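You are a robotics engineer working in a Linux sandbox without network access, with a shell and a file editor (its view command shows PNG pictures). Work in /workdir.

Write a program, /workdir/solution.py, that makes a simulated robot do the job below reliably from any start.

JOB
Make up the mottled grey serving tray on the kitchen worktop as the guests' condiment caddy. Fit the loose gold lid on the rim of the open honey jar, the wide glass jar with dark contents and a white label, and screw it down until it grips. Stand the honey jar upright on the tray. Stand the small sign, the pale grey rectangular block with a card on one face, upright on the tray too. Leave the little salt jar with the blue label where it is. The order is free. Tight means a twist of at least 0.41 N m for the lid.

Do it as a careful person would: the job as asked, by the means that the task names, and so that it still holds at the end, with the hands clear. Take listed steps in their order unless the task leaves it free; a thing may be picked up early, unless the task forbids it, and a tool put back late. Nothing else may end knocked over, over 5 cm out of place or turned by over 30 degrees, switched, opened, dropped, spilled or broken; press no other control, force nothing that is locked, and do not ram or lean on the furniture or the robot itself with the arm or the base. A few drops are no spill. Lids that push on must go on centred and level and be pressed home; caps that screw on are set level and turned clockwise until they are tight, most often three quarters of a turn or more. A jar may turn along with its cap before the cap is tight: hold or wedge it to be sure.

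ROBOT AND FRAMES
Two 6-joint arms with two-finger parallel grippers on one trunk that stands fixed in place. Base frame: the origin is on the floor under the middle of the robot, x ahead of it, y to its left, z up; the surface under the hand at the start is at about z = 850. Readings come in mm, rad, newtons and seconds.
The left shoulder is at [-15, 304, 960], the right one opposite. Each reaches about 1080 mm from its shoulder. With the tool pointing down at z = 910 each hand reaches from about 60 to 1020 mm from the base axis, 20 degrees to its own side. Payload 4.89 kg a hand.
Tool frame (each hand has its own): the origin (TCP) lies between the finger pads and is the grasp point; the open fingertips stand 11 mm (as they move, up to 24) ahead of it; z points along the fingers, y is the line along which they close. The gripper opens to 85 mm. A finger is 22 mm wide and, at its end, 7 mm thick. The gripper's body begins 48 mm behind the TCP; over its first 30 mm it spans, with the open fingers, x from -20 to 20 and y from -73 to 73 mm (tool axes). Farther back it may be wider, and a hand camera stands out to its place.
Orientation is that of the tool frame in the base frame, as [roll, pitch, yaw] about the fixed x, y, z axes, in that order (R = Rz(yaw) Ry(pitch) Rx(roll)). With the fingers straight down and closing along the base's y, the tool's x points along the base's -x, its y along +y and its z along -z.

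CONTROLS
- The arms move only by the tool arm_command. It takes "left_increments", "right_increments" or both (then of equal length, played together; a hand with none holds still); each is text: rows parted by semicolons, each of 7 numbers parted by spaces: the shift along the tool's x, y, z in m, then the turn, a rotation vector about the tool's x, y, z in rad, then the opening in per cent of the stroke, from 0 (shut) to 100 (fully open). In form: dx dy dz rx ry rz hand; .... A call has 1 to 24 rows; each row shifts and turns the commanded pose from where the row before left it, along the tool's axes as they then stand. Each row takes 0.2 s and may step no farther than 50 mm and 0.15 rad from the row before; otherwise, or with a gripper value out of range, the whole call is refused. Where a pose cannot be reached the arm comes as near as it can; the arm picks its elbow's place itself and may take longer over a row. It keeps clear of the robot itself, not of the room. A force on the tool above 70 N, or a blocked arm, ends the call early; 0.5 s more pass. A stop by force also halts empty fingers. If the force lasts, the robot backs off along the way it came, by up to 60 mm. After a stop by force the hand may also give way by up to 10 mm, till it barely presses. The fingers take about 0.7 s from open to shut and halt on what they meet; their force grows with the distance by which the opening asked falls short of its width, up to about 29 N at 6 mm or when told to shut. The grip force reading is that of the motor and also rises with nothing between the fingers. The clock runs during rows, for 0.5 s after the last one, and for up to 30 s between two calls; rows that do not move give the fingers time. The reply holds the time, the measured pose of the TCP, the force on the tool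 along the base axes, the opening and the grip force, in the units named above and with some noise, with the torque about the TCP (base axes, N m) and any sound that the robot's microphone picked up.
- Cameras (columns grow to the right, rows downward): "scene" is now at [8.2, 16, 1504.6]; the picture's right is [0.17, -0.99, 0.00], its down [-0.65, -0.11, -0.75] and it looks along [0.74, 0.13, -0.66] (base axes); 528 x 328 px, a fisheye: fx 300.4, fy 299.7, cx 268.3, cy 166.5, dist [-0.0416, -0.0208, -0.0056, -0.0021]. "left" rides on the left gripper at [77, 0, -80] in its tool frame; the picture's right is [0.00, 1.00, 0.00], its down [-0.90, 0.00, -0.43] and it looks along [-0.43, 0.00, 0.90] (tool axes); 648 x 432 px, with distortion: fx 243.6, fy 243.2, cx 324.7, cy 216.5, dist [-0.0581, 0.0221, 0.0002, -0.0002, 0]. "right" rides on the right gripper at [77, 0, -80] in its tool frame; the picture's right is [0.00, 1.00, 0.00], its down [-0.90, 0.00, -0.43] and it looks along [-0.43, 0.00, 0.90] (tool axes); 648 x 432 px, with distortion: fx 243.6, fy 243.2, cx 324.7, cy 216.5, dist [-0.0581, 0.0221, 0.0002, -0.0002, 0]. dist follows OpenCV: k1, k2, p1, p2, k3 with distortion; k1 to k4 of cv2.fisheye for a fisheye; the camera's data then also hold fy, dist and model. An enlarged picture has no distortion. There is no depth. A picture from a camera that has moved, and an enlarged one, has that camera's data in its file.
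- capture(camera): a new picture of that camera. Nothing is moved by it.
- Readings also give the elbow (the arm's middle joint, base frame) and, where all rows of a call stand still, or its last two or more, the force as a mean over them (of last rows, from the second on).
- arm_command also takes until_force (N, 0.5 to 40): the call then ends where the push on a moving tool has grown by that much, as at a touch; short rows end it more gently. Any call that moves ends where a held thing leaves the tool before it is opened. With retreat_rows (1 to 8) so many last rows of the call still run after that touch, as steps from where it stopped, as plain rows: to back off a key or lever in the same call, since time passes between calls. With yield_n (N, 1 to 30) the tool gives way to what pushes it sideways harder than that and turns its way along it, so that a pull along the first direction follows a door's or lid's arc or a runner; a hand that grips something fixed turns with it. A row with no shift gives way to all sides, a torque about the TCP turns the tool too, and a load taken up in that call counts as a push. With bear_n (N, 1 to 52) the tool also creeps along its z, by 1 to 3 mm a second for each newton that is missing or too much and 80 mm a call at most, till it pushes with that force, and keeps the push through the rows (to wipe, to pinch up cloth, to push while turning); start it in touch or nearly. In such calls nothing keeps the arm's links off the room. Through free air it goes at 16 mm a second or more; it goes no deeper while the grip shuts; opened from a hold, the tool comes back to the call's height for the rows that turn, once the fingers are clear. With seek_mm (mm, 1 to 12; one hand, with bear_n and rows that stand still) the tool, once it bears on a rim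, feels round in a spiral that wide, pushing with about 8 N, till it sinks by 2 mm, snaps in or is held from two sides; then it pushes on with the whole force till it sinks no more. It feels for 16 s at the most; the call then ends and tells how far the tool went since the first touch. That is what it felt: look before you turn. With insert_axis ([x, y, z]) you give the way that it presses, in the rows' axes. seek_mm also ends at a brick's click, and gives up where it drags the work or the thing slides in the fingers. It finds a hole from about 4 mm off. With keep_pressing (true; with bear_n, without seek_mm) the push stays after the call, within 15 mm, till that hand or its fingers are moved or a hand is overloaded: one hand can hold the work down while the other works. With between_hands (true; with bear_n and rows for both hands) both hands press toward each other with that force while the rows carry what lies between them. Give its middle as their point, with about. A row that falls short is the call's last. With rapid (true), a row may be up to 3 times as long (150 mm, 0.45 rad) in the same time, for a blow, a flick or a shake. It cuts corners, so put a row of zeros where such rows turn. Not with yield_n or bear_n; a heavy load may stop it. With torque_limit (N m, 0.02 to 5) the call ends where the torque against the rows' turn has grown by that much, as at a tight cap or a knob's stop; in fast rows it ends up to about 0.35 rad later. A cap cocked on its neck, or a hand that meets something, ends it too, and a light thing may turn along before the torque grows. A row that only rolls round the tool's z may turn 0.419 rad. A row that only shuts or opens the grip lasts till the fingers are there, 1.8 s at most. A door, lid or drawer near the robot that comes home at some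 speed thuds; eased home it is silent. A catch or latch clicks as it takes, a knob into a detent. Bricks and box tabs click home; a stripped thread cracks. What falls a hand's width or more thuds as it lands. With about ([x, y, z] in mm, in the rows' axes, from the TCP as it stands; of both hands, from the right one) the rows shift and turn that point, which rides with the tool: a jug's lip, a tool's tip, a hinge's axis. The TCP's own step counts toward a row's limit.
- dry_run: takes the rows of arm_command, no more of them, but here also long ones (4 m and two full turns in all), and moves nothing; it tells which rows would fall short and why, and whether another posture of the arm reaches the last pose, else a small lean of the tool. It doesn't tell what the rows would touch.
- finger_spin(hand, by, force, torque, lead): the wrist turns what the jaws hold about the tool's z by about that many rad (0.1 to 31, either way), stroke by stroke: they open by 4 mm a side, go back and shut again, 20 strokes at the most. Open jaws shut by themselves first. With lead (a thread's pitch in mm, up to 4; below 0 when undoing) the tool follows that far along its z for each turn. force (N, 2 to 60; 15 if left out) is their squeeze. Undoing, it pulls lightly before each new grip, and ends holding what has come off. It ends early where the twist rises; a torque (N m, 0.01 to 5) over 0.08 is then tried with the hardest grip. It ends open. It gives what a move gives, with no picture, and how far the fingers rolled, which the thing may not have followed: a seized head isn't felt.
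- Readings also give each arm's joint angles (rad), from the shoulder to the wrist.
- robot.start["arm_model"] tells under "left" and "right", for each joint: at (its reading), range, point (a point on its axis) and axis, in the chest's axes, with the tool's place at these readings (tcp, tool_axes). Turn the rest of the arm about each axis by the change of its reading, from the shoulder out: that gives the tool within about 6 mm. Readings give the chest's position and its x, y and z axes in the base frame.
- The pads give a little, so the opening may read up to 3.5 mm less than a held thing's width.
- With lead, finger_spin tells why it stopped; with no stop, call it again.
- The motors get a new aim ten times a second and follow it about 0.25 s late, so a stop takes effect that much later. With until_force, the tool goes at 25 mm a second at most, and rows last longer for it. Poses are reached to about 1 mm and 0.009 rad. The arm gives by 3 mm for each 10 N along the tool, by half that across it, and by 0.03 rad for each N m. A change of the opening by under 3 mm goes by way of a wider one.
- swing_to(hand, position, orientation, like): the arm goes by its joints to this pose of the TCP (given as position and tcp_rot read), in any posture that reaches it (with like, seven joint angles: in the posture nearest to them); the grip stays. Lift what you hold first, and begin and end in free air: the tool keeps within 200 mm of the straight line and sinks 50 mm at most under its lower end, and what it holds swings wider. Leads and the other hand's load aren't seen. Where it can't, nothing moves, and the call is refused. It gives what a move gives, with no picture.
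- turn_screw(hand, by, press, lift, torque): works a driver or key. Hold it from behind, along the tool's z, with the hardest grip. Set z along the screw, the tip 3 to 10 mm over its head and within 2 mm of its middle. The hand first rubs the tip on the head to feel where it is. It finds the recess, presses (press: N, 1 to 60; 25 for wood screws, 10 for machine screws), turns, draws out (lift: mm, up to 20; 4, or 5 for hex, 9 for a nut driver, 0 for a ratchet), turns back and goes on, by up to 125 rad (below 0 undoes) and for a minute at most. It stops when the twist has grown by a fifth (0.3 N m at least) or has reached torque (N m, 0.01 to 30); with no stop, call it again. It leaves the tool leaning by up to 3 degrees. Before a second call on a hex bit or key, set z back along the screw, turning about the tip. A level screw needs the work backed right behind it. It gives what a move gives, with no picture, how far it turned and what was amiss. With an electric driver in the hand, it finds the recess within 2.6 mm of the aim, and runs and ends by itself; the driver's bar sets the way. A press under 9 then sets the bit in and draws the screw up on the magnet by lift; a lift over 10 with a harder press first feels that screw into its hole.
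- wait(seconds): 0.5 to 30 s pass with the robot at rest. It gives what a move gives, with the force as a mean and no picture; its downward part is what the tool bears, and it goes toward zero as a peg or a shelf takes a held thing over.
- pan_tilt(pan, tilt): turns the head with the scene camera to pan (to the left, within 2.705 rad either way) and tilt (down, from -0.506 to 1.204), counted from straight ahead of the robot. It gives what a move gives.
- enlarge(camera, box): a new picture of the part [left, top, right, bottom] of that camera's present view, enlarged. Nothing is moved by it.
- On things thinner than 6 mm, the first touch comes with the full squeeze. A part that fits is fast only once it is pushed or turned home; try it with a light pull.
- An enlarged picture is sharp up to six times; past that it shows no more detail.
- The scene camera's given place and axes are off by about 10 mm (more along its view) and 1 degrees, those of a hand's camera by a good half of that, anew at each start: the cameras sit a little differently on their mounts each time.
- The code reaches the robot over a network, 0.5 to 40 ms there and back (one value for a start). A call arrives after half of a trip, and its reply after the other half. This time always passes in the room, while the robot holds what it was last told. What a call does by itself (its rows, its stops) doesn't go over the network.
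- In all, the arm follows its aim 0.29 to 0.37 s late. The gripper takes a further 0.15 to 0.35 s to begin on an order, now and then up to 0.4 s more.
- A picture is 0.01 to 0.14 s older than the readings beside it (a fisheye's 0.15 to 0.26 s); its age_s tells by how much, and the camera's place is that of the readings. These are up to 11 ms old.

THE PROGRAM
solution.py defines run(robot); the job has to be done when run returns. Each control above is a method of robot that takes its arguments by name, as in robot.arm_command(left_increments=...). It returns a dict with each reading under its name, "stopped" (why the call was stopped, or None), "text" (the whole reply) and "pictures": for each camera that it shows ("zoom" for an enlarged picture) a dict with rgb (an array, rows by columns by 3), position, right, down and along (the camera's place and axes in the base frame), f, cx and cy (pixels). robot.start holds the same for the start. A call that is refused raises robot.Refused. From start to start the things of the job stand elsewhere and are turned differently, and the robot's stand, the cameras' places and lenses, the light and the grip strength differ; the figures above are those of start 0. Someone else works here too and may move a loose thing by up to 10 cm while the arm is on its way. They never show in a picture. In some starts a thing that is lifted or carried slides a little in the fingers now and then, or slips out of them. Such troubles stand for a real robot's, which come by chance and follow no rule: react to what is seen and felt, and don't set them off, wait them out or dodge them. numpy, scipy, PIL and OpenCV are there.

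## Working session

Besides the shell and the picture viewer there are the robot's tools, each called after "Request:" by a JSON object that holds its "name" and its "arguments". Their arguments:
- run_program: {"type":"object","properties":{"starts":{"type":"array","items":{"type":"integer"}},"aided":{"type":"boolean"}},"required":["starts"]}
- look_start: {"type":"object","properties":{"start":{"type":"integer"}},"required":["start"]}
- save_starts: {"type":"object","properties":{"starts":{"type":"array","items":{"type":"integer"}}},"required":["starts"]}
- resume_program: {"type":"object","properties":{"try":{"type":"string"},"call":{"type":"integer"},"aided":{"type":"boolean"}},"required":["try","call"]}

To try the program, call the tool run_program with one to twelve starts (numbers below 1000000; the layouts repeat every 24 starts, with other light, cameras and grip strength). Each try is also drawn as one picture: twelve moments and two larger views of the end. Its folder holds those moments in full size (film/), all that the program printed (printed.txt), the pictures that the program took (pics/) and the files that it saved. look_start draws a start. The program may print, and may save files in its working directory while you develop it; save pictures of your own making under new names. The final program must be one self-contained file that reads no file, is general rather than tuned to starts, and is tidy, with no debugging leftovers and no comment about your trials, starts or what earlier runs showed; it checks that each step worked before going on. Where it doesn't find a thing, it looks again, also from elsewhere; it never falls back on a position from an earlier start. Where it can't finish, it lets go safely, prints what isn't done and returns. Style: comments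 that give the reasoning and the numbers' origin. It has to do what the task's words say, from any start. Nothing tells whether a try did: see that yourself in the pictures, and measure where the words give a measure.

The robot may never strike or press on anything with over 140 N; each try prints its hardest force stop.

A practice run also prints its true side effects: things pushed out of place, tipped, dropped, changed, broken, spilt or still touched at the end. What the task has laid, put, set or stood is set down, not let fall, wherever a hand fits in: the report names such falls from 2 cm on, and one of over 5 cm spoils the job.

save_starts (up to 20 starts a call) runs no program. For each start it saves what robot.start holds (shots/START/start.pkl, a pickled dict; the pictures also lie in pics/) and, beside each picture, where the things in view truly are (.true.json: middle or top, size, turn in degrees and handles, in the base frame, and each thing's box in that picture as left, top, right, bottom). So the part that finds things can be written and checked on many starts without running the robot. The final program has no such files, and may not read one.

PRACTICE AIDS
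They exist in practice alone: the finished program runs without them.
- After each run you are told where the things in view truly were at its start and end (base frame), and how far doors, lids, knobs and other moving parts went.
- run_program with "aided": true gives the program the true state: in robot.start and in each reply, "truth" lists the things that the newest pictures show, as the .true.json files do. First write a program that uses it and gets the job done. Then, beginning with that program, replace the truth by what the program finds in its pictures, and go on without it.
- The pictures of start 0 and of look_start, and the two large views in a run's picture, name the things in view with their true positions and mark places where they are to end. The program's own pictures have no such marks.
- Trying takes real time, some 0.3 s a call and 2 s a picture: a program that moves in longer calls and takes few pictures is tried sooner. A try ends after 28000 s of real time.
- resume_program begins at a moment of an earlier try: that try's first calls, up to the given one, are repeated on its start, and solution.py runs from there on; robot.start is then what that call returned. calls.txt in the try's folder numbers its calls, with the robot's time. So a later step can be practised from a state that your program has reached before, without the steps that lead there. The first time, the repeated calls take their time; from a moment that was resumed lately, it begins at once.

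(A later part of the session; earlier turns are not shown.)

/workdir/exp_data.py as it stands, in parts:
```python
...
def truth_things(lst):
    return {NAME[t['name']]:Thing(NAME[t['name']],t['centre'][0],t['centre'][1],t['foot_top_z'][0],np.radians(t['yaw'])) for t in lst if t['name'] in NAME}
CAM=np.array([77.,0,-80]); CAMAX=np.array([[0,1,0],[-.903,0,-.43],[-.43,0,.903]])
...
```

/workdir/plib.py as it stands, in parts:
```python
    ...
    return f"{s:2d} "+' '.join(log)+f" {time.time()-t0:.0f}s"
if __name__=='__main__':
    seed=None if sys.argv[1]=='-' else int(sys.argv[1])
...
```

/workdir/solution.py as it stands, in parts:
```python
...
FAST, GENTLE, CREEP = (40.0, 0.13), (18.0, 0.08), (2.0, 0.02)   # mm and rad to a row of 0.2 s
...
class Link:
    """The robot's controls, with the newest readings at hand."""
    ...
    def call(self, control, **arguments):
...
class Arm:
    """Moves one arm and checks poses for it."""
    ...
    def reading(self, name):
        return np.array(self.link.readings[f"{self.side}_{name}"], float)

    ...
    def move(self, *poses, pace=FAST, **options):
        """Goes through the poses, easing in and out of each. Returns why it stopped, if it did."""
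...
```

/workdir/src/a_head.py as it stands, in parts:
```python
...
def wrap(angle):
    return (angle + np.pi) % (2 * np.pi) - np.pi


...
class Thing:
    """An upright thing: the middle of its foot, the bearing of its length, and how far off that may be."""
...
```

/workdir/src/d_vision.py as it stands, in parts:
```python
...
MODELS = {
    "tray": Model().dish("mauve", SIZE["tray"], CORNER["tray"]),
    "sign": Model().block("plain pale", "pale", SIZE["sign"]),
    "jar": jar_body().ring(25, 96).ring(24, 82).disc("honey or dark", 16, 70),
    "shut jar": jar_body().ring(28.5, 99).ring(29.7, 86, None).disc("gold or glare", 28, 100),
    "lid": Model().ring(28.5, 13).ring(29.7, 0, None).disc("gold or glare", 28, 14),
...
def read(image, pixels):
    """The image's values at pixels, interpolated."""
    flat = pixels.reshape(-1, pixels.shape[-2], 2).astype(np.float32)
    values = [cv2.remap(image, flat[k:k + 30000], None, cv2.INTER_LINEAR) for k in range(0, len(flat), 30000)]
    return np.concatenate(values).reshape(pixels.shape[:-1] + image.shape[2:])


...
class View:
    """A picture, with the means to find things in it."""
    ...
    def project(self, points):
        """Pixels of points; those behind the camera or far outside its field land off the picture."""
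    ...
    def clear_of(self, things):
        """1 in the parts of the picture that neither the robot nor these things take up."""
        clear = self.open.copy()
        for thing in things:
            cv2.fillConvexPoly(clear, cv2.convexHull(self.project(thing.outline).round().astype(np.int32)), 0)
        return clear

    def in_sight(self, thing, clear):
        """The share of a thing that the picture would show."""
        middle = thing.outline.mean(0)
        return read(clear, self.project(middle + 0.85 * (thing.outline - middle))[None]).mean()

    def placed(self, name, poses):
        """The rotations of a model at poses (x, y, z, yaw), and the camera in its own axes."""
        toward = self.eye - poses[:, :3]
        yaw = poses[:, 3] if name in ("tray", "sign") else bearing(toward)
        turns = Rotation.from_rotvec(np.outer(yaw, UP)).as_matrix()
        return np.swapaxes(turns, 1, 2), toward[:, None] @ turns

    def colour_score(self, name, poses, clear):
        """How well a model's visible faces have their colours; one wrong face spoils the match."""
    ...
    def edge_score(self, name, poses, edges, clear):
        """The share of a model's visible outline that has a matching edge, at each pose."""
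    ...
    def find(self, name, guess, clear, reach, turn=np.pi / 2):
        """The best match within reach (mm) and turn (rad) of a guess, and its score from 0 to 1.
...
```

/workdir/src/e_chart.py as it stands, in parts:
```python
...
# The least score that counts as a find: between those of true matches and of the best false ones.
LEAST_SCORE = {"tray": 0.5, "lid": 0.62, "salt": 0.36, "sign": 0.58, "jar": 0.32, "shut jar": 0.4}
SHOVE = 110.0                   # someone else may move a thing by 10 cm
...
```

```bash
cd /workdir && head -60 runs/013_start6/printed.txt | cut -c1-200; for s in 0 1 2 3 4 16 21; do echo == $s; grep -h "Setback\|fit_lid ->\|seek_mm\|took" runs/013_start$s/printed.txt | cut -c1-190; grep -h "twist" runs/013_start$s/printed.txt | awk '{printf "%s@%s ", $(NF>0?0:0)~/x/?"":gensub(/.*twist ([-0-9.]+).*/,"\\1",1), $NF}'; echo; done
```

```text
[   0.0] survey 
[   9.1]  dis#1 s: tray w0.86 (41.0,11.5,1d ±130)
[  12.0]  fol#2 s: tray 0.91 (31.9,11.9,1d ±122)
[  12.0]  dis#2 s: lid w0.80 (13.8,2.6 ±70) | salt w0.61 (24.9,2.3 ±87) | sign w0.90 (21.3,15.5,2d ±110) | jar w0.55 (15.6,9.6 ±88)
[  22.3]  fol#3 r: lid 0.92 (-0.6,0.5 ±22) | sign 0.32 (2.7,7.4,2d ±45) | jar 0.79 (0.5,3.2 ±19)
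[  24.9]  fol#4 r: lid 0.93 (-1.4,-0.2 ±21) | sign 0.19 (2.0,5.9,2d ±44) | jar 0.77 (-0.0,1.7 ±18)
[  24.9]   pinpoint jar -1.4,2.2 ±16.8 cam [-0.7 -0.2 -1.   0.   0.  -0.1]
[  35.1]  fol#5 r: salt 0.48/w0.48 (2.4,-2.9 ±17) | jar 0.80 (-1.5,-1.1 ±5)
[  35.1]   pinpoint jar -0.7,-0.3 ±0.6 cam [ 0.9 -1.6 -2.1  0.1  0.1 -0. ]
[  42.2]  fol#6 r: tray 0.90 (3.6,3.1,0d ±15) | sign 0.51 (-1.1,2.7,2d ±36)
[  46.3]  fol#7 r: tray 0.55 (4.2,1.3,-1d ±14) | lid 0.99 (-0.2,-1.5 ±7) | salt 0.61 (1.9,-1.0 ±9) | sign 0.59 (-9.3,14.8,25d ±41) | jar 0.51 (-0.7,-0.3 ±1)
[  56.4]  fol#8 l: tray 0.80 (3.0,1.6,-1d ±13) | salt 0.16 (1.9,-0.8 ±9) | sign 0.79 (1.4,-1.8,-0d ±24) | jar 0.14/w0.17 (-0.7,-0.3 ±1)
[  56.4] stand_on_tray sign 
[  70.0]  fol#9 r: tray 0.71 (50.2,47.6,-2d ±42) | sign 0.85 (1.4,0.4,-0d ±17)
Setback: no way to carry the sign.
[  70.0] make_safe 
[  83.1]  fol#10 r: tray 0.77 (4.8,4.1,0d ±16) | sign 0.95 (-0.5,0.8,-0d ±10)
[  83.1] stand_on_tray sign 
[  88.6]  fol#11 r: tray 0.72 (49.7,46.1,-2d ±42) | sign 0.85 (-0.1,0.9,-0d ±9)
Setback: no way to carry the sign.
[  88.6] make_safe 
[ 102.2]  fol#12 r: tray 0.77 (4.3,4.3,0d ±16) | sign 0.95 (-0.5,0.9,-0d ±8)
[ 102.2] stand_on_tray sign 
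[ 107.6]  fol#13 r: tray 0.71 (50.1,47.3,-2d ±43) | sign 0.83 (-0.3,1.0,-0d ±8) | jar 0.16 (-0.7,-0.3 ±1)
Setback: no way to carry the sign.
[ 107.6] make_safe 
[ 121.1]  fol#14 r: tray 0.79 (3.4,5.1,1d ±16) | sign 0.95 (-0.5,1.1,-0d ±7)
[ 121.1] stand_on_tray sign 
[ 126.6]  fol#15 r: tray 0.73 (49.3,47.3,-1d ±42) | sign 0.85 (-0.3,1.0,-0d ±7)
Setback: no way to carry the sign.
[ 126.6] make_safe 
[ 140.2]  fol#16 r: tray 0.82 (3.2,3.9,1d ±16) | sign 0.95 (-0.4,1.0,-0d ±6)
[ 140.2] stand_on_tray sign 
[ 146.6]  fol#17 r: tray 0.71 (48.8,49.3,-1d ±41) | sign 0.84 (-0.5,1.1,-0d ±6)
Setback: no way to carry the sign.
[ 146.6] make_safe 
[ 162.1]  fol#18 r: tray 0.82 (2.6,4.9,1d ±16) | sign 0.95 (-0.6,1.1,-0d ±6)
[ 162.1] stand_on_tray sign 
[ 167.3]  fol#19 r: tray 0.71 (48.8,48.4,-1d ±42) | sign 0.84 (-0.5,1.1,-0d ±6)
Setback: no way to carry the sign.
[ 167.3] make_safe 
[ 182.5]  fol#20 r: tray 0.80 (4.1,5.4,0d ±16) | sign 0.95 (-0.5,1.0,-0d ±6)
[ 182.5] fit_lid 
[ 182.5] pick_lid 
[ 186.9]  fol#21 r: lid 0.96 (-0.5,-1.2 ±5) | salt 0.66 (1.2,-0.8 ±8)
[ 186.9]   pinpoint lid -0.3,-0.9 ±0.8 cam [ 1.  -2.3 -1.1 -0.  -0.  -0. ]
[ 190.2]  fol#22 r: lid 0.96 (-0.3,-0.9 ±1) | salt 0.50 (0.6,-0.1 ±7)
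[ 190.2] take lid right tilt 0 ahead 0 heading -165 [ 650.7 -254.9  872. ]
[ 196.4]    arm r {'until_force': 5.0} at [ 652.  -255.5  871. ] F [0.3 0.  0.4] M [-0.01, 0.01, 0.02] gap 85.2 
[ 199.6]   took: gap 58.9 grip force 20.4 ahead 0.2 height 21.9
[ 212.4]  fol#23 r: salt 0.26 (0.6,-0.1 ±7) | jar 0.77 (-0.7,-0.3 ±1)
[ 212.4]   pinpoint jar -0.6,-0.4 ±0.5 cam [ 1.1 -2.3 -0.8 -0.  -0.   0. ]
[ 212.4] seat_lid [833.6 -68.4 959.9]
[ 221.8]    arm r {'until_force': 3.0} at [833.6 -68.4 960.4] F [-1.2 -0.3  0.5] M [0.08, 0.03, -0.01] gap 58.9 ose now lies on the row's line, as far along as the tool got
[ 223.3]    arm r {'bear_n': 9.0} at [833.5 -68.6 960.3] F [-1.7 -1.   8.6] M [0.09, 0.04, 0.0] gap 58.9 
[ 223.3]   seat_lid -> True {'lid': ([834.0, -69.0, 945.0], 111.0, 0), 'jar': ([834.0, -69.0, 898.0], -137.0, 0), 'sign': ([981.0, 47.0, 907.0], -12.0, 0)}
[ 228.0]    arm r {'bear_n': 9.0, 'torque_limit': 0.3} at [833.1 -68.3 957.1] F [-0.5 -0.4 10.2] M [-0.02, 0.05, 0.11] gap 58.9 
[ 231.9]   fit_lid -> None {'lid': ([833.0, -68.0, 943.0], 173.0, 0), 'jar': ([833.0, -68.0, 898.0], 173.0, 0), 'sign': ([981.0, 47.0, 907.0], -12.0, 0)}
[ 236.2]  fol#24 r: tray 0.85 (2.4,2.5,0d ±10) | salt 0.65 (0.4,-0.0 ±6) | sign 0.94 (-0.1,0.7,-0d ±5) | jar 0.53/w0.53 (0.1,-0.5 ±5)
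[ 236.2] tighten 
== 0
[  63.1]   took: gap 40.4 grip force 29.2 ahead -0.8 height 104.8
[ 107.5]   took: gap 40.1 grip force 28.1 ahead -0.7 height 106.8
[ 142.2]   took: gap 59.4 grip force 28.9 ahead 0.2 height 21.9
[ 171.5]   fit_lid -> None {'lid': ([716.0, -175.0, 943.0], 106.0, 0), 'jar': ([716.0, -175.0, 898.0], -100.0, 0), 'sign': ([984.0, -228.0, 911.0], -119.0, 0)}
[ 291.1]   took: gap 68.5 grip force 29.3 ahead -0.1 height 71.2
0.003@206.0 0.405@201.0 0.435@199.0 0.510@197.0 0.525@196.0 0.535@196.0 0.568@195.0 
== 1
[  60.1]   took: gap 39.9 grip force 32.2 ahead 1.0 height 99.6
[ 102.3]   took: gap 58.9 grip force 32.0 ahead 0.6 height 21.8
[ 135.0]   fit_lid -> None {'lid': ([699.0, -340.0, 943.0], 165.0, 0), 'jar': ([699.0, -340.0, 898.0], -108.0, 0), 'sign': ([977.0, -241.0, 911.0], -180.0, 0)}
[ 272.3]   took: gap 69.7 grip force 31.5 ahead -0.3 height 63.7
0.003@273.0 0.312@271.0 0.417@268.0 0.355@266.0 0.393@265.0 0.470@264.0 0.438@263.0 0.500@262.0 0.475@262.0 0.562@262.0 
== 2
[  60.7]   took: gap 40.0 grip force 25.7 ahead 0.7 height 105.9
[ 101.9]   took: gap 59.6 grip force 25.9 ahead -1.5 height 22.0
Setback: the right hand stopped 118 mm short: stopped in row 10 (right hand): the held thing left the tool; the commanded pose is now the measured one.
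[ 144.7]   took: gap 59.3 grip force 25.6 ahead -0.8 height 21.5
[ 176.6]   fit_lid -> None {'lid': ([857.0, -175.0, 943.0], -112.0, 0), 'jar': ([857.0, -175.0, 898.0], -86.0, 0), 'sign': ([1027.0, -314.0, 911.0], -135.0, 0)}
[ 321.4]   took: gap 69.1 grip force 25.9 ahead -0.2 height 65.6
-0.010@334.0 0.225@329.0 0.338@326.0 0.410@325.0 0.438@325.0 0.455@324.0 0.470@323.0 0.480@322.0 0.427@322.0 0.540@321.0 0.530@320.0 0.562@320.0 
== 3
[  76.7]   took: gap 40.2 grip force 41.0 ahead -0.3 height 106.0
[ 113.8]   took: gap 68.5 grip force 40.8 ahead 0.8 height 64.1
[ 129.9]   fit_lid -> None {'lid': ([651.0, -254.0, 857.0], -45.0, 0), 'jar': ([832.0, -120.0, 898.0], -155.0, 0), 'sign': ([1047.0, -287.0, 911.0], 179.0, 0)}
[ 145.5]   took: gap 59.0 grip force 39.8 ahead 0.3 height 21.8
[ 178.6]   fit_lid -> None {'lid': ([833.0, -120.0, 943.0], 179.0, 0), 'jar': ([833.0, -120.0, 898.0], 152.0, 0), 'sign': ([1047.0, -287.0, 911.0], 179.0, 0)}
[ 302.9]   took: gap 68.2 grip force 40.4 ahead 0.6 height 70.7
-0.007@27.0 0.292@19.0 0.400@17.0 0.485@16.0 0.467@16.0 0.390@15.0 0.360@14.0 0.490@13.0 
== 4
[  61.6]   took: gap 40.1 grip force 29.7 ahead -0.1 height 106.1
[  97.4]   took: gap 58.8 grip force 29.5 ahead -0.2 height 22.7
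[ 136.2]   fit_lid -> None {'lid': ([804.0, -128.0, 943.0], -55.0, 0), 'jar': ([804.0, -128.0, 898.0], -70.0, 0), 'sign': ([1027.0, -276.0, 911.0], -135.0, 0)}
[ 278.0]   took: gap 68.8 grip force 29.8 ahead 0.3 height 68.3
0.005@15.0 0.215@9.0 0.392@7.0 0.358@7.0 0.407@7.0 0.355@5.0 0.428@4.0 0.510@4.0 0.470@4.0 0.505@4.0 0.515@4.0 0.412@3.0 
== 16
[  71.2]   took: gap 40.0 grip force 28.8 ahead -0.4 height 100.0
[ 111.0]   took: gap 58.8 grip force 29.4 ahead -1.0 height 21.8
[ 148.6]    arm l {'bear_n': 9.0, 'seek_mm': 4} at [693.  412.  965.2] F [-2.3 -0.7  9. ] M [0.11, -0.06, -0.04] gap 58.1 
[ 180.3]    arm l {'bear_n': 9.0, 'seek_mm': 4} at [692.1 408.9 965.4] F [-3.6 -1.9  9.2] M [-0.04, 0.05, -0.01] gap 58.1 
[ 209.6]    arm l {'bear_n': 9.0, 'seek_mm': 4} at [689.2 406.1 965.2] F [-1.6  2.4  7.3] M [0.16, -0.07, 0.06] gap 58.1 
Setback: the lid does not seat on the jar.
[ 255.9]   took: gap 59.1 grip force 29.5 ahead -1.5 height 21.7
[ 289.8]   fit_lid -> None {'lid': ([688.0, 403.0, 943.0], -104.0, 0), 'jar': ([688.0, 403.0, 898.0], -102.0, 0), 'sign': ([880.0, 507.0, 911.0], 45.0, 0)}
[ 425.7]   took: gap 69.8 grip force 28.8 ahead -0.7 height 65.3
0.007@358.0 0.282@348.0 0.195@347.0 0.400@346.0 0.412@344.0 0.385@344.0 0.520@343.0 0.528@342.0 0.472@342.0 0.427@342.0 0.492@342.0 
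== 21
[  55.4]   took: gap 39.9 grip force 42.0 ahead -0.0 height 100.0
[  90.7]   took: gap 59.2 grip force 42.5 ahead -0.3 height 21.5
[ 116.5]   fit_lid -> None {'lid': ([605.0, 360.0, 943.0], 93.0, 0), 'jar': ([605.0, 360.0, 898.0], -177.0, 0), 'sign': ([863.0, 445.0, 911.0], -16.0, 0)}
[ 236.1]   took: gap 69.6 grip force 43.0 ahead 0.1 height 63.0
Setback: the left hand stopped 19 mm short: stopped in row 15 (left hand): the held thing left the tool; the commanded pose is now the measured one.
-0.013@270.0 0.272@267.0 0.395@265.0 0.432@263.0 0.495@262.0 0.508@261.0 0.535@260.0 0.552@259.0 
```

View /workdir/runs/013_start21/film.png

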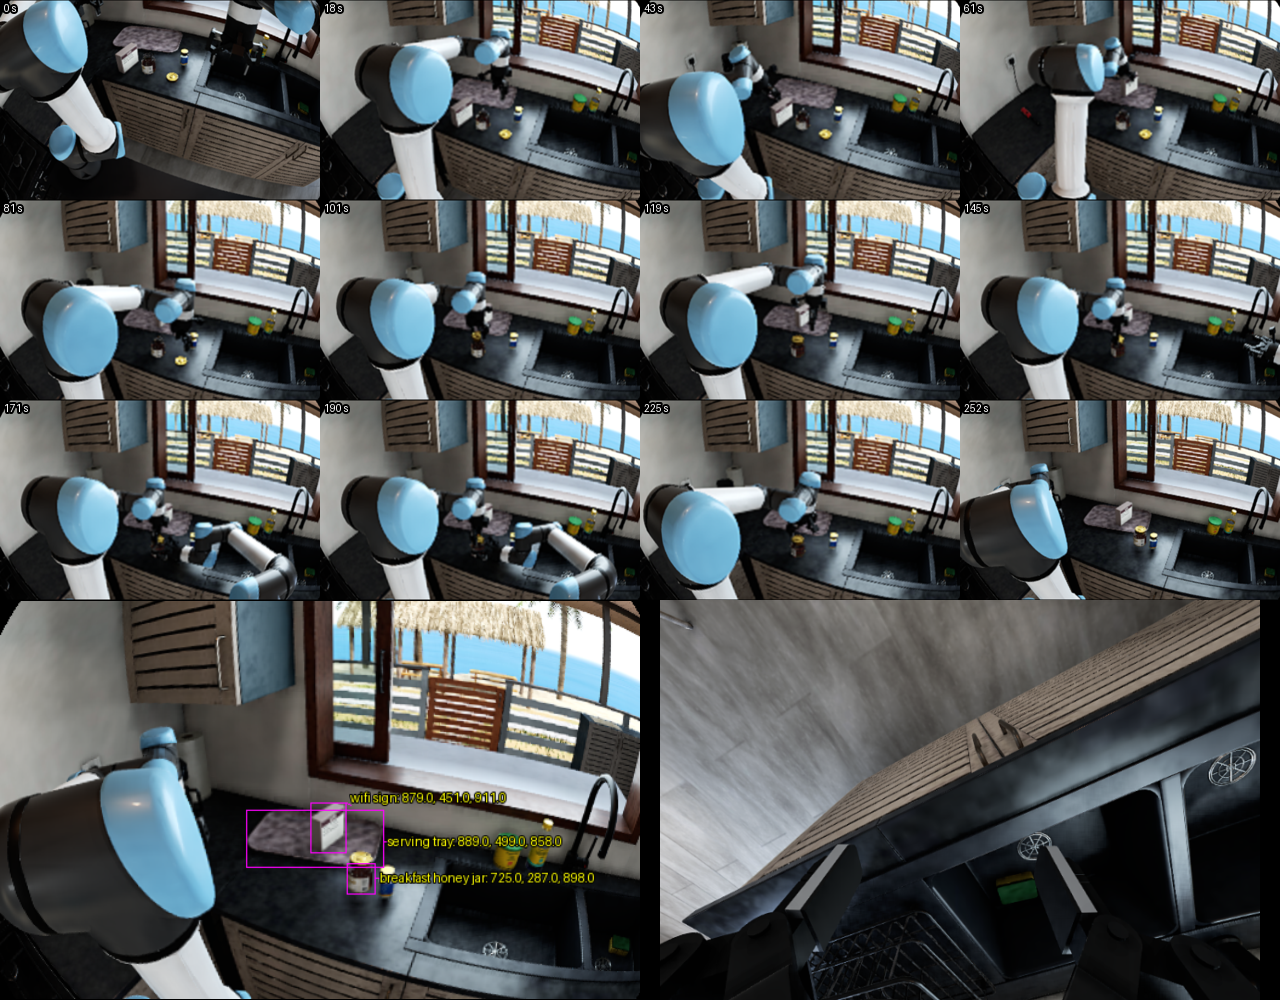

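```bash
cd /workdir && grep -A16 "took: gap 59.6" runs/013_start2/printed.txt | cut -c1-200; echo; grep -A32 "took: gap 58.8" runs/013_start16/printed.txt | cut -c1-230; ls runs/013_start16/pics | grep left.png | tr '\n' ' '
```

```text
[ 101.9]   took: gap 59.6 grip force 25.9 ahead -1.5 height 22.0
[ 113.5]    arm r {} at [ 720.7 -229.7 1032.5] F [0.1 0.7 0.6] M [-0.02, -0.02, -0.01] gap 0.1 ng left the tool; the commanded pose is now the measured one heard: thud
Setback: the right hand stopped 118 mm short: stopped in row 10 (right hand): the held thing left the tool; the commanded pose is now the measured one.
[ 113.5] make_safe 
[ 120.7] fit_lid 
[ 120.7] pick_lid 
[ 126.7]  fol#14 r: lid 0.96 (3.7,4.7 ±6) | salt 0.42 (0.4,-0.7 ±6) | jar 0.55 (-0.1,0.1 ±1)
[ 129.3]  fol#15 r: tray 0.38 (-0.3,-1.2,0d ±6) | lid 0.95 (2.4,2.9 ±5) | salt 0.66 (0.4,-0.6 ±6) | jar 0.54 (-0.1,0.0 ±1)
[ 129.3]   pinpoint lid -0.1,-0.0 ±0.8 cam [ 3.5  0.7 -6.5  0.3 -0.3  0.1]
[ 135.1]  fol#16 r: lid 0.96 (-0.1,-0.0 ±1) | salt 0.70 (0.3,-0.6 ±6) | jar 0.41 (-0.1,0.0 ±1)
[ 135.1] take lid right tilt 0 ahead 0 heading -150 [ 709.9 -242.   872. ]
[ 141.4]    arm r {'until_force': 5.0} at [ 708.5 -241.   872.2] F [ 0.5 -0.4 -0.5] M [0.03, 0.01, 0.03] gap 85.2 
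[ 144.7]   took: gap 59.3 grip force 25.6 ahead -0.8 height 21.5
[ 156.3]  fol#17 r: salt 0.54/w0.54 (0.1,-0.5 ±5) | jar 0.74 (-0.1,0.1 ±1)
[ 156.3]   pinpoint jar -0.1,0.0 ±0.5 cam [ 3.6  0.6 -6.5  0.2 -0.3  0.1]
[ 156.3] seat_lid [ 857.2 -176.8  959.5]
[ 166.2]    arm r {'until_force': 3.0} at [ 856.  -176.2  959.7] F [ 0.2 -0.3  0. ] M [0.05, 0.01, 0.0] gap 58.7 ose now lies on the row's line, as far along as the tool got

[ 111.0]   took: gap 58.8 grip force 29.4 ahead -1.0 height 21.8
[ 123.3]  fol#17 l: jar 0.80 (-1.1,-0.5 ±0)
[ 123.3]   pinpoint jar -0.8,-0.4 ±0.4 cam [-2.4  4.6 -6.  -0.4 -0.1 -0.4]
[ 123.3] seat_lid [692.2 411.8 959.8]
[ 130.2]    arm l {'until_force': 3.0} at [692.7 412.2 965.7] F [ 0.7  0.6 -0.2] M [-0.01, 0.02, -0.05] gap 58.1 ose now lies on the row's line, as far along as the tool got
[ 131.7]    arm l {'bear_n': 9.0} at [692.8 412.3 965.6] F [1.4 2.1 7.9] M [-0.02, -0.01, -0.06] gap 58.1 
[ 148.6]    arm l {'bear_n': 9.0, 'seek_mm': 4} at [693.  412.  965.2] F [-2.3 -0.7  9. ] M [0.11, -0.06, -0.04] gap 58.1 
[ 148.6] 
[ 150.0]   seat_lid -> False {'lid': ([694.0, 412.0, 992.0], 142.0, 1), 'jar': ([693.0, 410.0, 898.0], -62.0, 0), 'sign': ([880.0, 507.0, 911.0], 45.0, 0)}
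[ 153.0]  fol#18 l: jar 0.78 (0.2,1.6 ±0)
[ 153.0]   pinpoint jar -0.2,-0.8 ±0.7 cam [-2.4  4.6 -6.  -0.5 -0.1 -0.4]
[ 153.0] seat_lid [691.9 409.4 959.8]
[ 161.9]    arm l {'until_force': 3.0} at [691.6 409.1 965.6] F [ 0.4 -0.7 -0.9] M [0.05, -0.04, 0.02] gap 58.1 ose now lies on the row's line, as far along as the tool got
[ 163.4]    arm l {'bear_n': 9.0} at [692.  409.  965.6] F [-4.3 -1.7  9.8] M [0.02, 0.1, 0.02] gap 58.1 
[ 180.3]    arm l {'bear_n': 9.0, 'seek_mm': 4} at [692.1 408.9 965.4] F [-3.6 -1.9  9.2] M [-0.04, 0.05, -0.01] gap 58.1 
[ 180.3] 
[ 181.8]   seat_lid -> False {'lid': ([693.0, 409.0, 992.0], 141.0, 1), 'jar': ([690.0, 408.0, 898.0], -63.0, 0), 'sign': ([880.0, 507.0, 911.0], 45.0, 0)}
[ 184.7]  fol#19 l: jar 0.75 (2.8,1.2 ±1)
[ 184.7]   pinpoint jar -0.2,-0.6 ±0.7 cam [-2.4  4.6 -6.  -0.5 -0.1 -0.4]
[ 184.7] seat_lid [688.8 407.7 959.8]
[ 191.2]    arm l {'until_force': 3.0} at [688.3 406.3 965.6] F [-0.8 -0.8  0.3] M [0.09, -0.05, -0.02] gap 58.1 ose now lies on the row's line, as far along as the tool got
[ 192.7]    arm l {'bear_n': 9.0} at [688.9 406.2 965.5] F [-2.8 -0.6  8.7] M [0.05, 0.13, 0.02] gap 58.1 
[ 209.6]    arm l {'bear_n': 9.0, 'seek_mm': 4} at [689.2 406.1 965.2] F [-1.6  2.4  7.3] M [0.16, -0.07, 0.06] gap 58.1 
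[ 209.6] 
[ 211.1]   seat_lid -> False {'lid': ([690.0, 405.0, 991.0], 141.0, 2), 'jar': ([688.0, 402.0, 898.0], -64.0, 0), 'sign': ([880.0, 507.0, 911.0], 45.0, 0)}
Setback: the lid does not seat on the jar.
[ 211.1] make_safe 
[ 222.1] set_down [591.6 229.  871.8]
[ 226.6]    arm l {'until_force': 5.0} at [593.4 229.1 876.9] F [0.2 0.6 0.3] M [0.0, -0.03, 0.0] gap 58.1 ose now lies on the row's line, as far along as the tool got
[ 230.1]   set_down -> None {'lid': ([593.0, 229.0, 857.0], 3.0, 0), 'jar': ([688.0, 402.0, 898.0], -64.0, 0), 'sign': ([880.0, 507.0, 911.0], 45.0, 0)}
[ 235.1] fit_lid 
[ 235.1] pick_lid 
[ 240.7]  fol#20 l: lid 0.97 (0.5,-1.0 ±6) | salt 0.68 (-0.4,-0.7 ±6)
000_left.png 019_left.png 025_left.png 028_left.png 033_left.png 037_left.png 041_left.png 050_left.png 061_left.png 066_left.png 072_left.png 085_left.png 096_left.png 109_left.png 133_left.png 138_left.png 150_left.png 163_left.png 167_left.png 255_left.png 264_left.png 272_left.png 
```

```bash
cd /workdir && tail -14 runs/013_start21/calls.txt; cat src/[a-c]_*.py > solution.py && cat >> solution.py <<'EOF'

def run(robot):
    link=Link(robot)
    arm=Arm(link,'left'); arm.opening=0
    def rep(tag,s=None):
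        r=link.readings
        t={x['name'][:9]:(x['centre'],x['yaw'],x['tilt']) for x in r.get('truth') or [] if x['name'] in('breakfast honey jar',) or (x['name']=='lid' and x['size'][0]>50)}
        print(tag,r['time_s'],arm.reading('position'),'gap',arm.gap,arm.reading('grip_force'),'F',arm.reading('force'),list(t.values()),(s or '')[:50],r.get('heard',''))
    rep('start')
    p=arm.pose
    p[2]+=35; rep('lift',arm.move(p,pace=GENTLE))
    for k in range(16):
        p[0]+=15; s=arm.move(p,pace=GENTLE); rep(k,s)
        if s or arm.gap<60: break
    for k in range(3):
        link.call('wait',seconds=0.5); link.call('capture',camera='left'); rep('w')
EOF
```

```text
132 226.3 s capture
133 228.1 s arm_command
134 232.9 s arm_command
135 234.0 s arm_command
136 236.1 s arm_command
137 237.6 s arm_command
138 241.1 s arm_command
139 243.0 s arm_command
140 245.1 s arm_command
141 245.9 s arm_command
142 246.8 s arm_command
143 250.1 s arm_command
144 251.0 s arm_command
145 251.9 s arm_command
```

Request:
{"name": "resume_program", "arguments": {"try": "013_start21", "call": 136, "aided": true}}

```text
start 21: the program ran to its end; ended at 243 s after 9 calls; force stops 0; side effects: breakfast honey/cap is still touched; picture: runs/014_start21/film.png
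truly, at the start (base frame, mm): breakfast honey jar middle [604.0, 360.0, 898.0], turned -127.0 degrees; serving tray middle [874.0, 493.0, 858.0], turned 7.0 degrees; wifi sign middle [598.0, 476.0, 907.0], turned -14.0 degrees; lid middle [590.0, 230.0, 857.0], turned 0.0 degrees
truly, at the end (base frame, mm): breakfast honey jar middle [636.0, 360.0, 898.0], turned -172.0 degrees; serving tray middle [874.0, 493.0, 858.0], turned 7.0 degrees; wifi sign middle [862.0, 445.0, 911.0], turned -16.0 degrees; lid middle [636.0, 360.0, 943.0], turned 86.0 degrees; salt jar middle [720.0, 211.0, 892.0], turned 0.0 degrees
truly, parts that move: lighter trigger slides from 0 (shut) to 3 (open) mm: -0 at the start, -0 to -0 on the way, -0 at the end; pan cupboard door turns from 0 (shut) to 88 (open) degrees: 0 at the start, 0 to 0 on the way, 0 at the end; kitchen tap spout turns from 0 (shut) to 60 (open) degrees: 0 at the start, 0 to 0 on the way, 0 at the end
start 235.2 [605.4 359.5 913.5] gap 69.7 42.7 F [-0.3  0.  -0.6] [([606.0, 360.0, 898.0], -175.0, 0), ([606.0, 360.0, 943.0], 82.0, 0)]  
lift 236.5 [606.3 359.3 948.1] gap 69.7 42.9 F [ 0.6 -0.9 -4.9] [([607.0, 360.0, 933.0], -175.0, 1), ([607.0, 360.0, 977.0], 82.0, 1)]  
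0 237.6 [619.5 360.3 949.5] gap 69.7 42.3 F [-0.3 -0.6 -5.4] [([620.0, 361.0, 934.0], -175.0, 0), ([620.0, 361.0, 979.0], 82.0, 0)]  
1 239.9 [635.2 358.4 949.9] gap 58.2 42.5 F [-0.4  0.4  2.8] [([636.0, 360.0, 898.0], -172.0, 0), ([636.0, 360.0, 943.0], 86.0, 0)]  
w 240.9 [635.2 358.4 949.9] gap 58.2 41.7 F [-0.9 -0.3  2.9] [([636.0, 360.0, 898.0], -172.0, 0), ([636.0, 360.0, 943.0], 86.0, 0)]  
w 242.0 [635.2 358.4 949.9] gap 58.2 41.6 F [-0.7 -0.2  2.6] [([636.0, 360.0, 898.0], -172.0, 0), ([636.0, 360.0, 943.0], 86.0, 0)]  
w 243.0 [635.2 358.4 949.9] gap 58.2 42.3 F [-0.4  0.4  3.1] [([636.0, 360.0, 898.0], -172.0, 0), ([636.0, 360.0, 943.0], 86.0, 0)]
```

```bash
cd /workdir && cat src/[a-c]_*.py > solution.py && cat >> solution.py <<'EOF'

def run(robot):
    link=Link(robot)
    arm=Arm(link,'left'); arm.opening=0
    def rep(tag,s=None):
        r=link.readings
        t={x['name'][:9]:(x['centre'],x['yaw'],x['tilt']) for x in r.get('truth') or [] if x['name'] in('breakfast honey jar',)}
        print(tag,r['time_s'],arm.reading('position'),'gap',arm.gap,arm.reading('grip_force'),'F',arm.reading('force'),list(t.values()),(s or '')[:150],r.get('heard',''))
    rep('start')
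    p=arm.pose
    p[2]+=14; rep('lift',arm.move(p,pace=GENTLE))
    for k in range(2):
        p[0]+=55; s=arm.move(p,pace=(5,0.03),until_force=2.0); rep(k,s)
        link.call('wait',seconds=0.5); rep('w')
    p[0]-=110; s=arm.move(p,pace=(5,0.03),until_force=2.0); rep(k,s)
    p[3]+=0.6; s=arm.move(p,pace=(5,0.05),until_force=2.0); rep(k,s)
    link.call('wait',seconds=0.5); rep('w')
    print(link.readings['text'])
EOF
```

```text
(no output)
```

Request:
{"name": "resume_program", "arguments": {"try": "013_start21", "call": 136, "aided": true}}

```text
start 21: the program ran to its end; ended at 254 s after 8 calls; force stops 0; side effects: breakfast honey is still touched; picture: runs/015_start21/film.png
truly, at the start (base frame, mm): breakfast honey jar middle [604.0, 360.0, 898.0], turned -127.0 degrees; serving tray middle [874.0, 493.0, 858.0], turned 7.0 degrees; wifi sign middle [598.0, 476.0, 907.0], turned -14.0 degrees; lid middle [590.0, 230.0, 857.0], turned 0.0 degrees
truly, at the end (base frame, mm): breakfast honey jar middle [606.0, 360.0, 913.0], turned -141.0 degrees; serving tray middle [874.0, 493.0, 858.0], turned 7.0 degrees; wifi sign middle [862.0, 445.0, 911.0], turned -16.0 degrees; lid middle [606.0, 360.0, 957.0], turned 116.0 degrees; salt jar middle [720.0, 211.0, 892.0], turned 0.0 degrees
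start 235.2 [605.4 359.5 913.5] gap 69.7 42.7 F [-0.3  0.  -0.6] [([606.0, 360.0, 898.0], -175.0, 0)]  
lift 236.3 [606.2 359.6 927.2] gap 69.7 42.9 F [ 0.5 -1.  -4.8] [([606.0, 361.0, 912.0], -175.0, 1)]  
0 239.4 [658.8 359.5 928.5] gap 69.7 42.3 F [-0.4 -0.6 -5.4] [([659.0, 360.0, 913.0], -175.0, 0)]  
w 240.4 [658.8 359.5 928.4] gap 69.7 42.6 F [-0.1  0.8 -4.8] [([659.0, 360.0, 913.0], -175.0, 0)]  
1 243.6 [715.2 359.5 927. ] gap 69.7 42.4 F [ 0.4 -0.9 -5.4] [([716.0, 361.0, 912.0], -175.0, 0)]  
w 244.6 [715.2 359.5 927.1] gap 69.7 42.6 F [-0.5  0.5 -4.9] [([716.0, 361.0, 912.0], -175.0, 0)]  
1 249.9 [604.8 358.4 928.9] gap 69.7 42.7 F [-0.7 -0.1 -4.3] [([605.0, 359.0, 913.0], -175.0, 1)]  
1 253.4 [606.2 359.4 927.8] gap 69.7 42.7 F [-0.1  0.1 -4.5] [([606.0, 360.0, 912.0], -141.0, 0)]  
w 254.4 [606.3 359.4 927.9] gap 69.7 42.3 F [-0.3 -0.4 -5.2] [([606.0, 360.0, 913.0], -141.0, 0)]  
time_s: 254.4
left_position: [606.3, 359.4, 927.9]
left_tcp_rot: [-3.14, 0.264, -1.489]
left_force: [-0.3, -0.4, -5.2]
left_mean force: [0.39, -0.13, -4.66]
left_moment: [0.01, -0.01, 0.0]
left_finger_gap: 69.7
left_grip_force: 42.3
left_joint angles: [-0.019, 0.274, 0.0, 1.85, 2.108, 1.834, 1.635]
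left_elbow: [175.4, 416.0, 1370.0]
right_position: [447.3, -626.2, 1043.2]
right_tcp_rot: [3.14, -0.003, 2.651]
right_force: [0.9, -0.3, -0.6]
right_mean force: [-0.1, 0.2, -0.18]
right_moment: [0.0, 0.03, -0.03]
right_finger_gap: 85.3
right_grip_force: 0.1
right_joint angles: [-0.801, -0.147, 0.0, 1.962, 1.813, 1.569, -0.311]
right_elbow: [20.3, -368.7, 1379.9]
chest position: [0.1, 0.0, 959.9]
chest axes: [[1.0, 0.0, -0.0001], [0.0, 1.0, -0.0001], [0.0001, 0.0001, 1.0]]
head pan, tilt: [0.442, 0.506]
```

```bash
cd /workdir && cat > vshow.py <<'EOF'
"""python3 vshow.py out run:n[:kind] ...  -- saved views with the true (green) and found (red) models."""
import sys,pickle,glob,numpy as np,cv2
exec(''.join(open(f).read() for f in sorted(glob.glob('src/[a-e]_*.py'))))
def load(run,n):
    d=pickle.load(open(f'runs/{run}/v{int(n):03d}.pkl','rb'))
    v=View(d['camera'],d['pic']); v.eye,v.axes=d['eye'],d['axes']; v.open=d['open'].astype(np.float32)
    return d,v
def true_thing(d,k):
    t=d['truth'][k]; return Thing(k,t['centre'][0],t['centre'][1],t['foot_top_z'][0],np.radians(t['yaw']))
def draw(img,v,name,th,col,s):
    turns,eye=v.placed(name,np.array([[*th.foot,th.yaw]]))
    for u in v.project(th.foot+MODELS[name].edges[:,0]@turns[0]): cv2.circle(img,tuple((u*s).round().astype(int)),1,col,-1)
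def clear_for(d,v,k):
    return v.clear_of([Thing(**t) for t in d['things'] if t['kind'] not in (k,'tray')]+([Thing(**d['held'])] if d['held'] else []))
if __name__=='__main__':
    ims=[]
    for a in sys.argv[2:]:
        run,n,*k=a.split(':'); d,v=load(run,n); s=700/v.rgb.shape[1]
        img=cv2.resize(v.rgb,None,fx=s,fy=s).copy()
        for kind in k:
            name='shut jar' if kind=='jar' and d['lid_on'] else kind
            clear=clear_for(d,v,kind); th=true_thing(d,kind)
            img[cv2.resize(clear,img.shape[1::-1])<.5,2]=140
            f,sc=v.find(name,th,clear,130); g,sc0=v.find(name,th,clear,10,0.1)
            P=np.array([[*g.foot,g.yaw]])
            print(a,'in_sight %.2f'%v.in_sight(th,clear),'true %.2f (col %.2f edge %.2f)'%(sc0,v.colour_score(name,P,clear)[0],v.edge_score(name,P,v.edges,clear)[0]),'wide %.2f'%sc,(f.foot-th.foot).round(),'%.0f'%np.degrees(wrap(2*(f.yaw-th.yaw))/2))
            draw(img,v,name,th,(0,255,0),s); draw(img,v,name,f,(255,0,0),s)
        cv2.putText(img,a,(4,14),0,.5,(255,255,0)); ims.append(cv2.copyMakeBorder(img,0,560-img.shape[0],0,0,0)[:560 if len(img)>470 else 470])
    H=max(len(i) for i in ims); ims=[cv2.copyMakeBorder(i,0,H-len(i),0,0,0) for i in ims]
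    if len(ims)%2: ims.append(0*ims[0])
    cv2.imwrite(sys.argv[1],np.vstack([np.hstack(ims[i:i+2]) for i in range(0,len(ims),2)])[...,::-1])
EOF
python3 vshow.py /tmp/m.png 013_start6:9:tray 013_start6:7:sign 013_start6:3:sign 013_start6:26:sign 013_start16:28:tray 013_start0:21:sign; grep -h -A1 "set_down \[" runs/013_start21/printed.txt | cut -c1-150
```

```text
013_start6:9:tray in_sight 0.61 true 0.62 (col 1.00 edge 0.62) wide 0.71 [68. 68.  0.] -0
013_start6:7:sign in_sight 0.57 true 0.55 (col 0.96 edge 0.57) wide 0.60 [-6. 16.  0.] 25
013_start6:3:sign in_sight 0.57 true 0.32 (col 0.96 edge 0.33) wide 0.33 [-24.   3.   0.] 4
013_start6:26:sign in_sight 0.50 true 0.20 (col 0.62 edge 0.31) wide 0.37 [-47. -34.   0.] -86
013_start16:28:tray in_sight 0.50 true 0.29 (col 0.49 edge 0.59) wide 0.37 [ 81. -81.   0.] -87
[  64.0] set_down [863.  444.4 954.4]
[  68.9]    arm l {'until_force': 5.0} at [862.4 444.5 954. ] F [-0.3  0.5  0.4] M [0.03, 0.0, 0.01] gap 39.9 ose now lies on the row's line, as far aTraceback (most recent call last):
  File "/workdir/vshow.py", line 28, in <module>
    cv2.putText(img,a,(4,14),0,.5,(255,255,0)); ims.append(cv2.copyMakeBorder(img,0,560-img.shape[0],0,0,0)[:560 if len(img)>470 else 470])
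                                                           ~~~~~~~~~~~~~~~~~~^^^^^^^^^^^^^^^^^^^^^^^^^^^^^^
cv2.error: OpenCV(4.12.0) /io/opencv/modules/core/src/copy.cpp:1160: error: (-215:Assertion failed) top >= 0 && bottom >= 0 && left >= 0 && right >= 0 && _src.dims() <= 2 in function 'copyMakeBorder'
```

View /tmp/m.png

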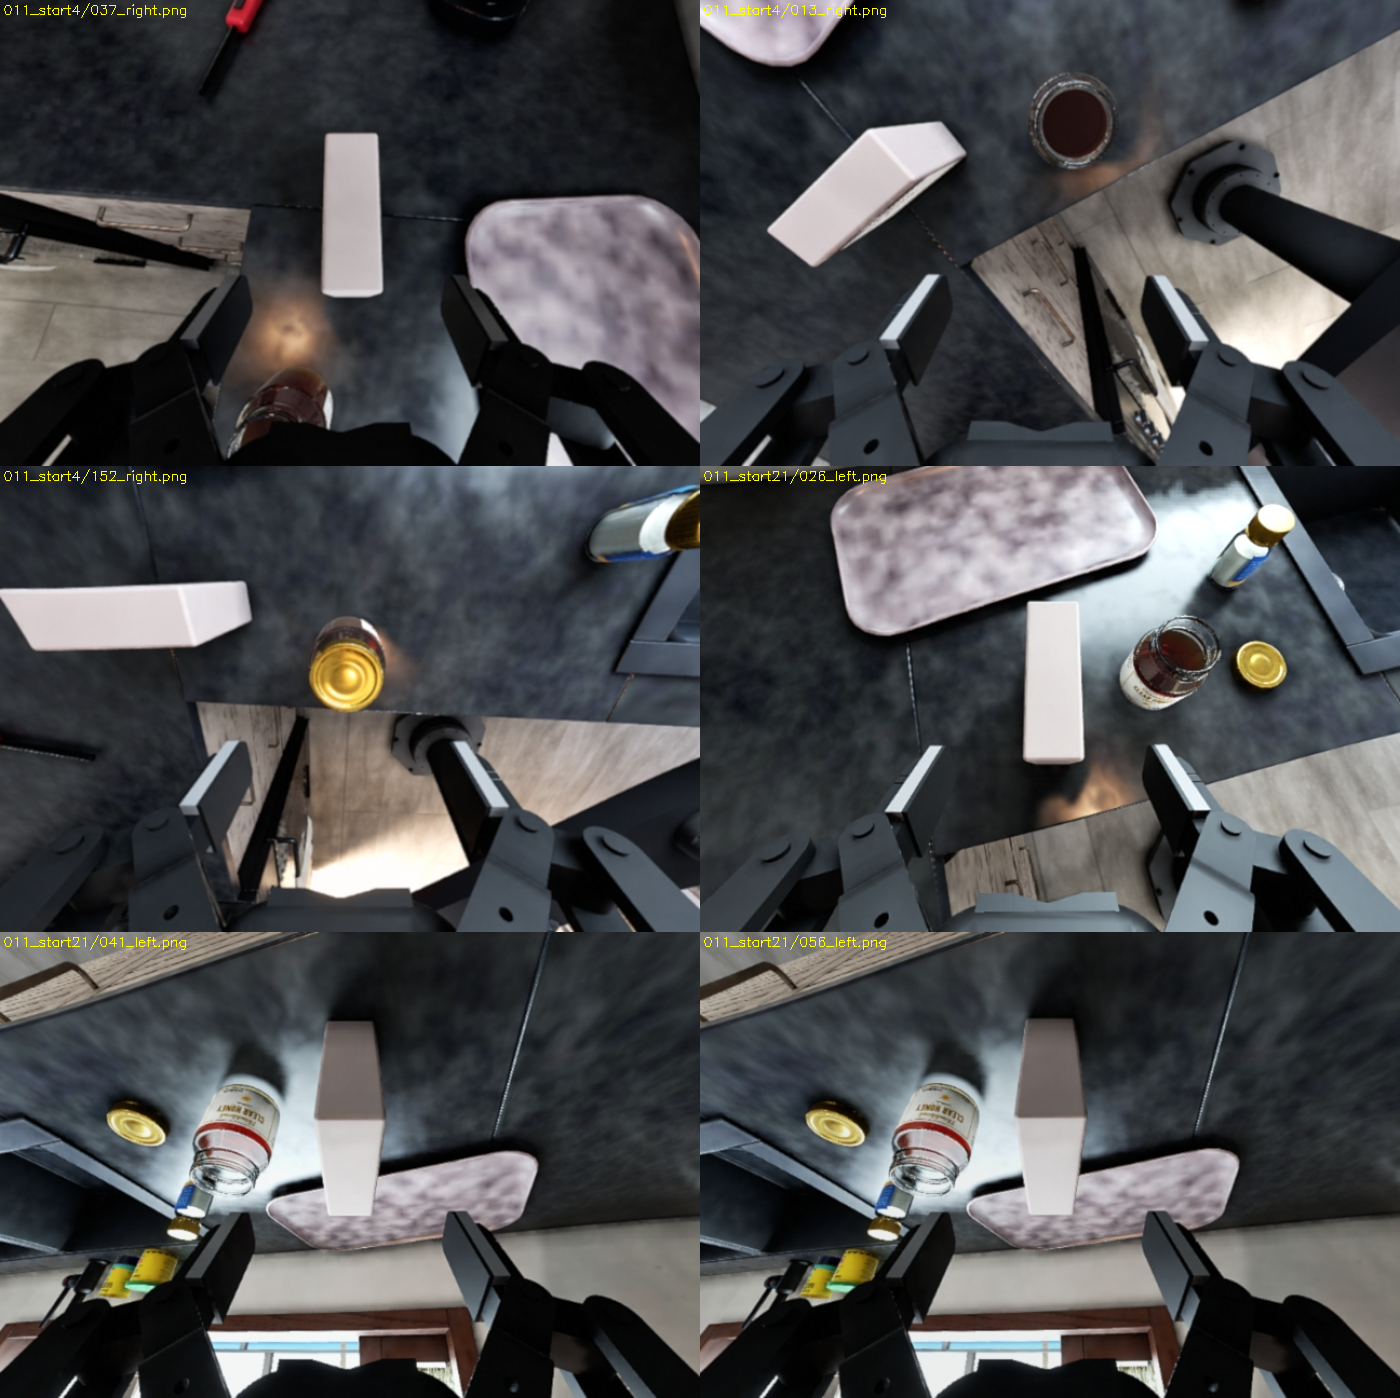

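```bash
cd /workdir && sed -i 's/ims.append(cv2.copyMakeBorder(img,0,560-img.shape\[0\],0,0,0)\[:560 if len(img)>470 else 470\])/ims.append(img)/' vshow.py && python3 vshow.py /tmp/m.png 013_start6:9:tray 013_start6:7:sign 013_start6:3:sign 013_start6:26:sign >/dev/null
```

```text
(no output)
```

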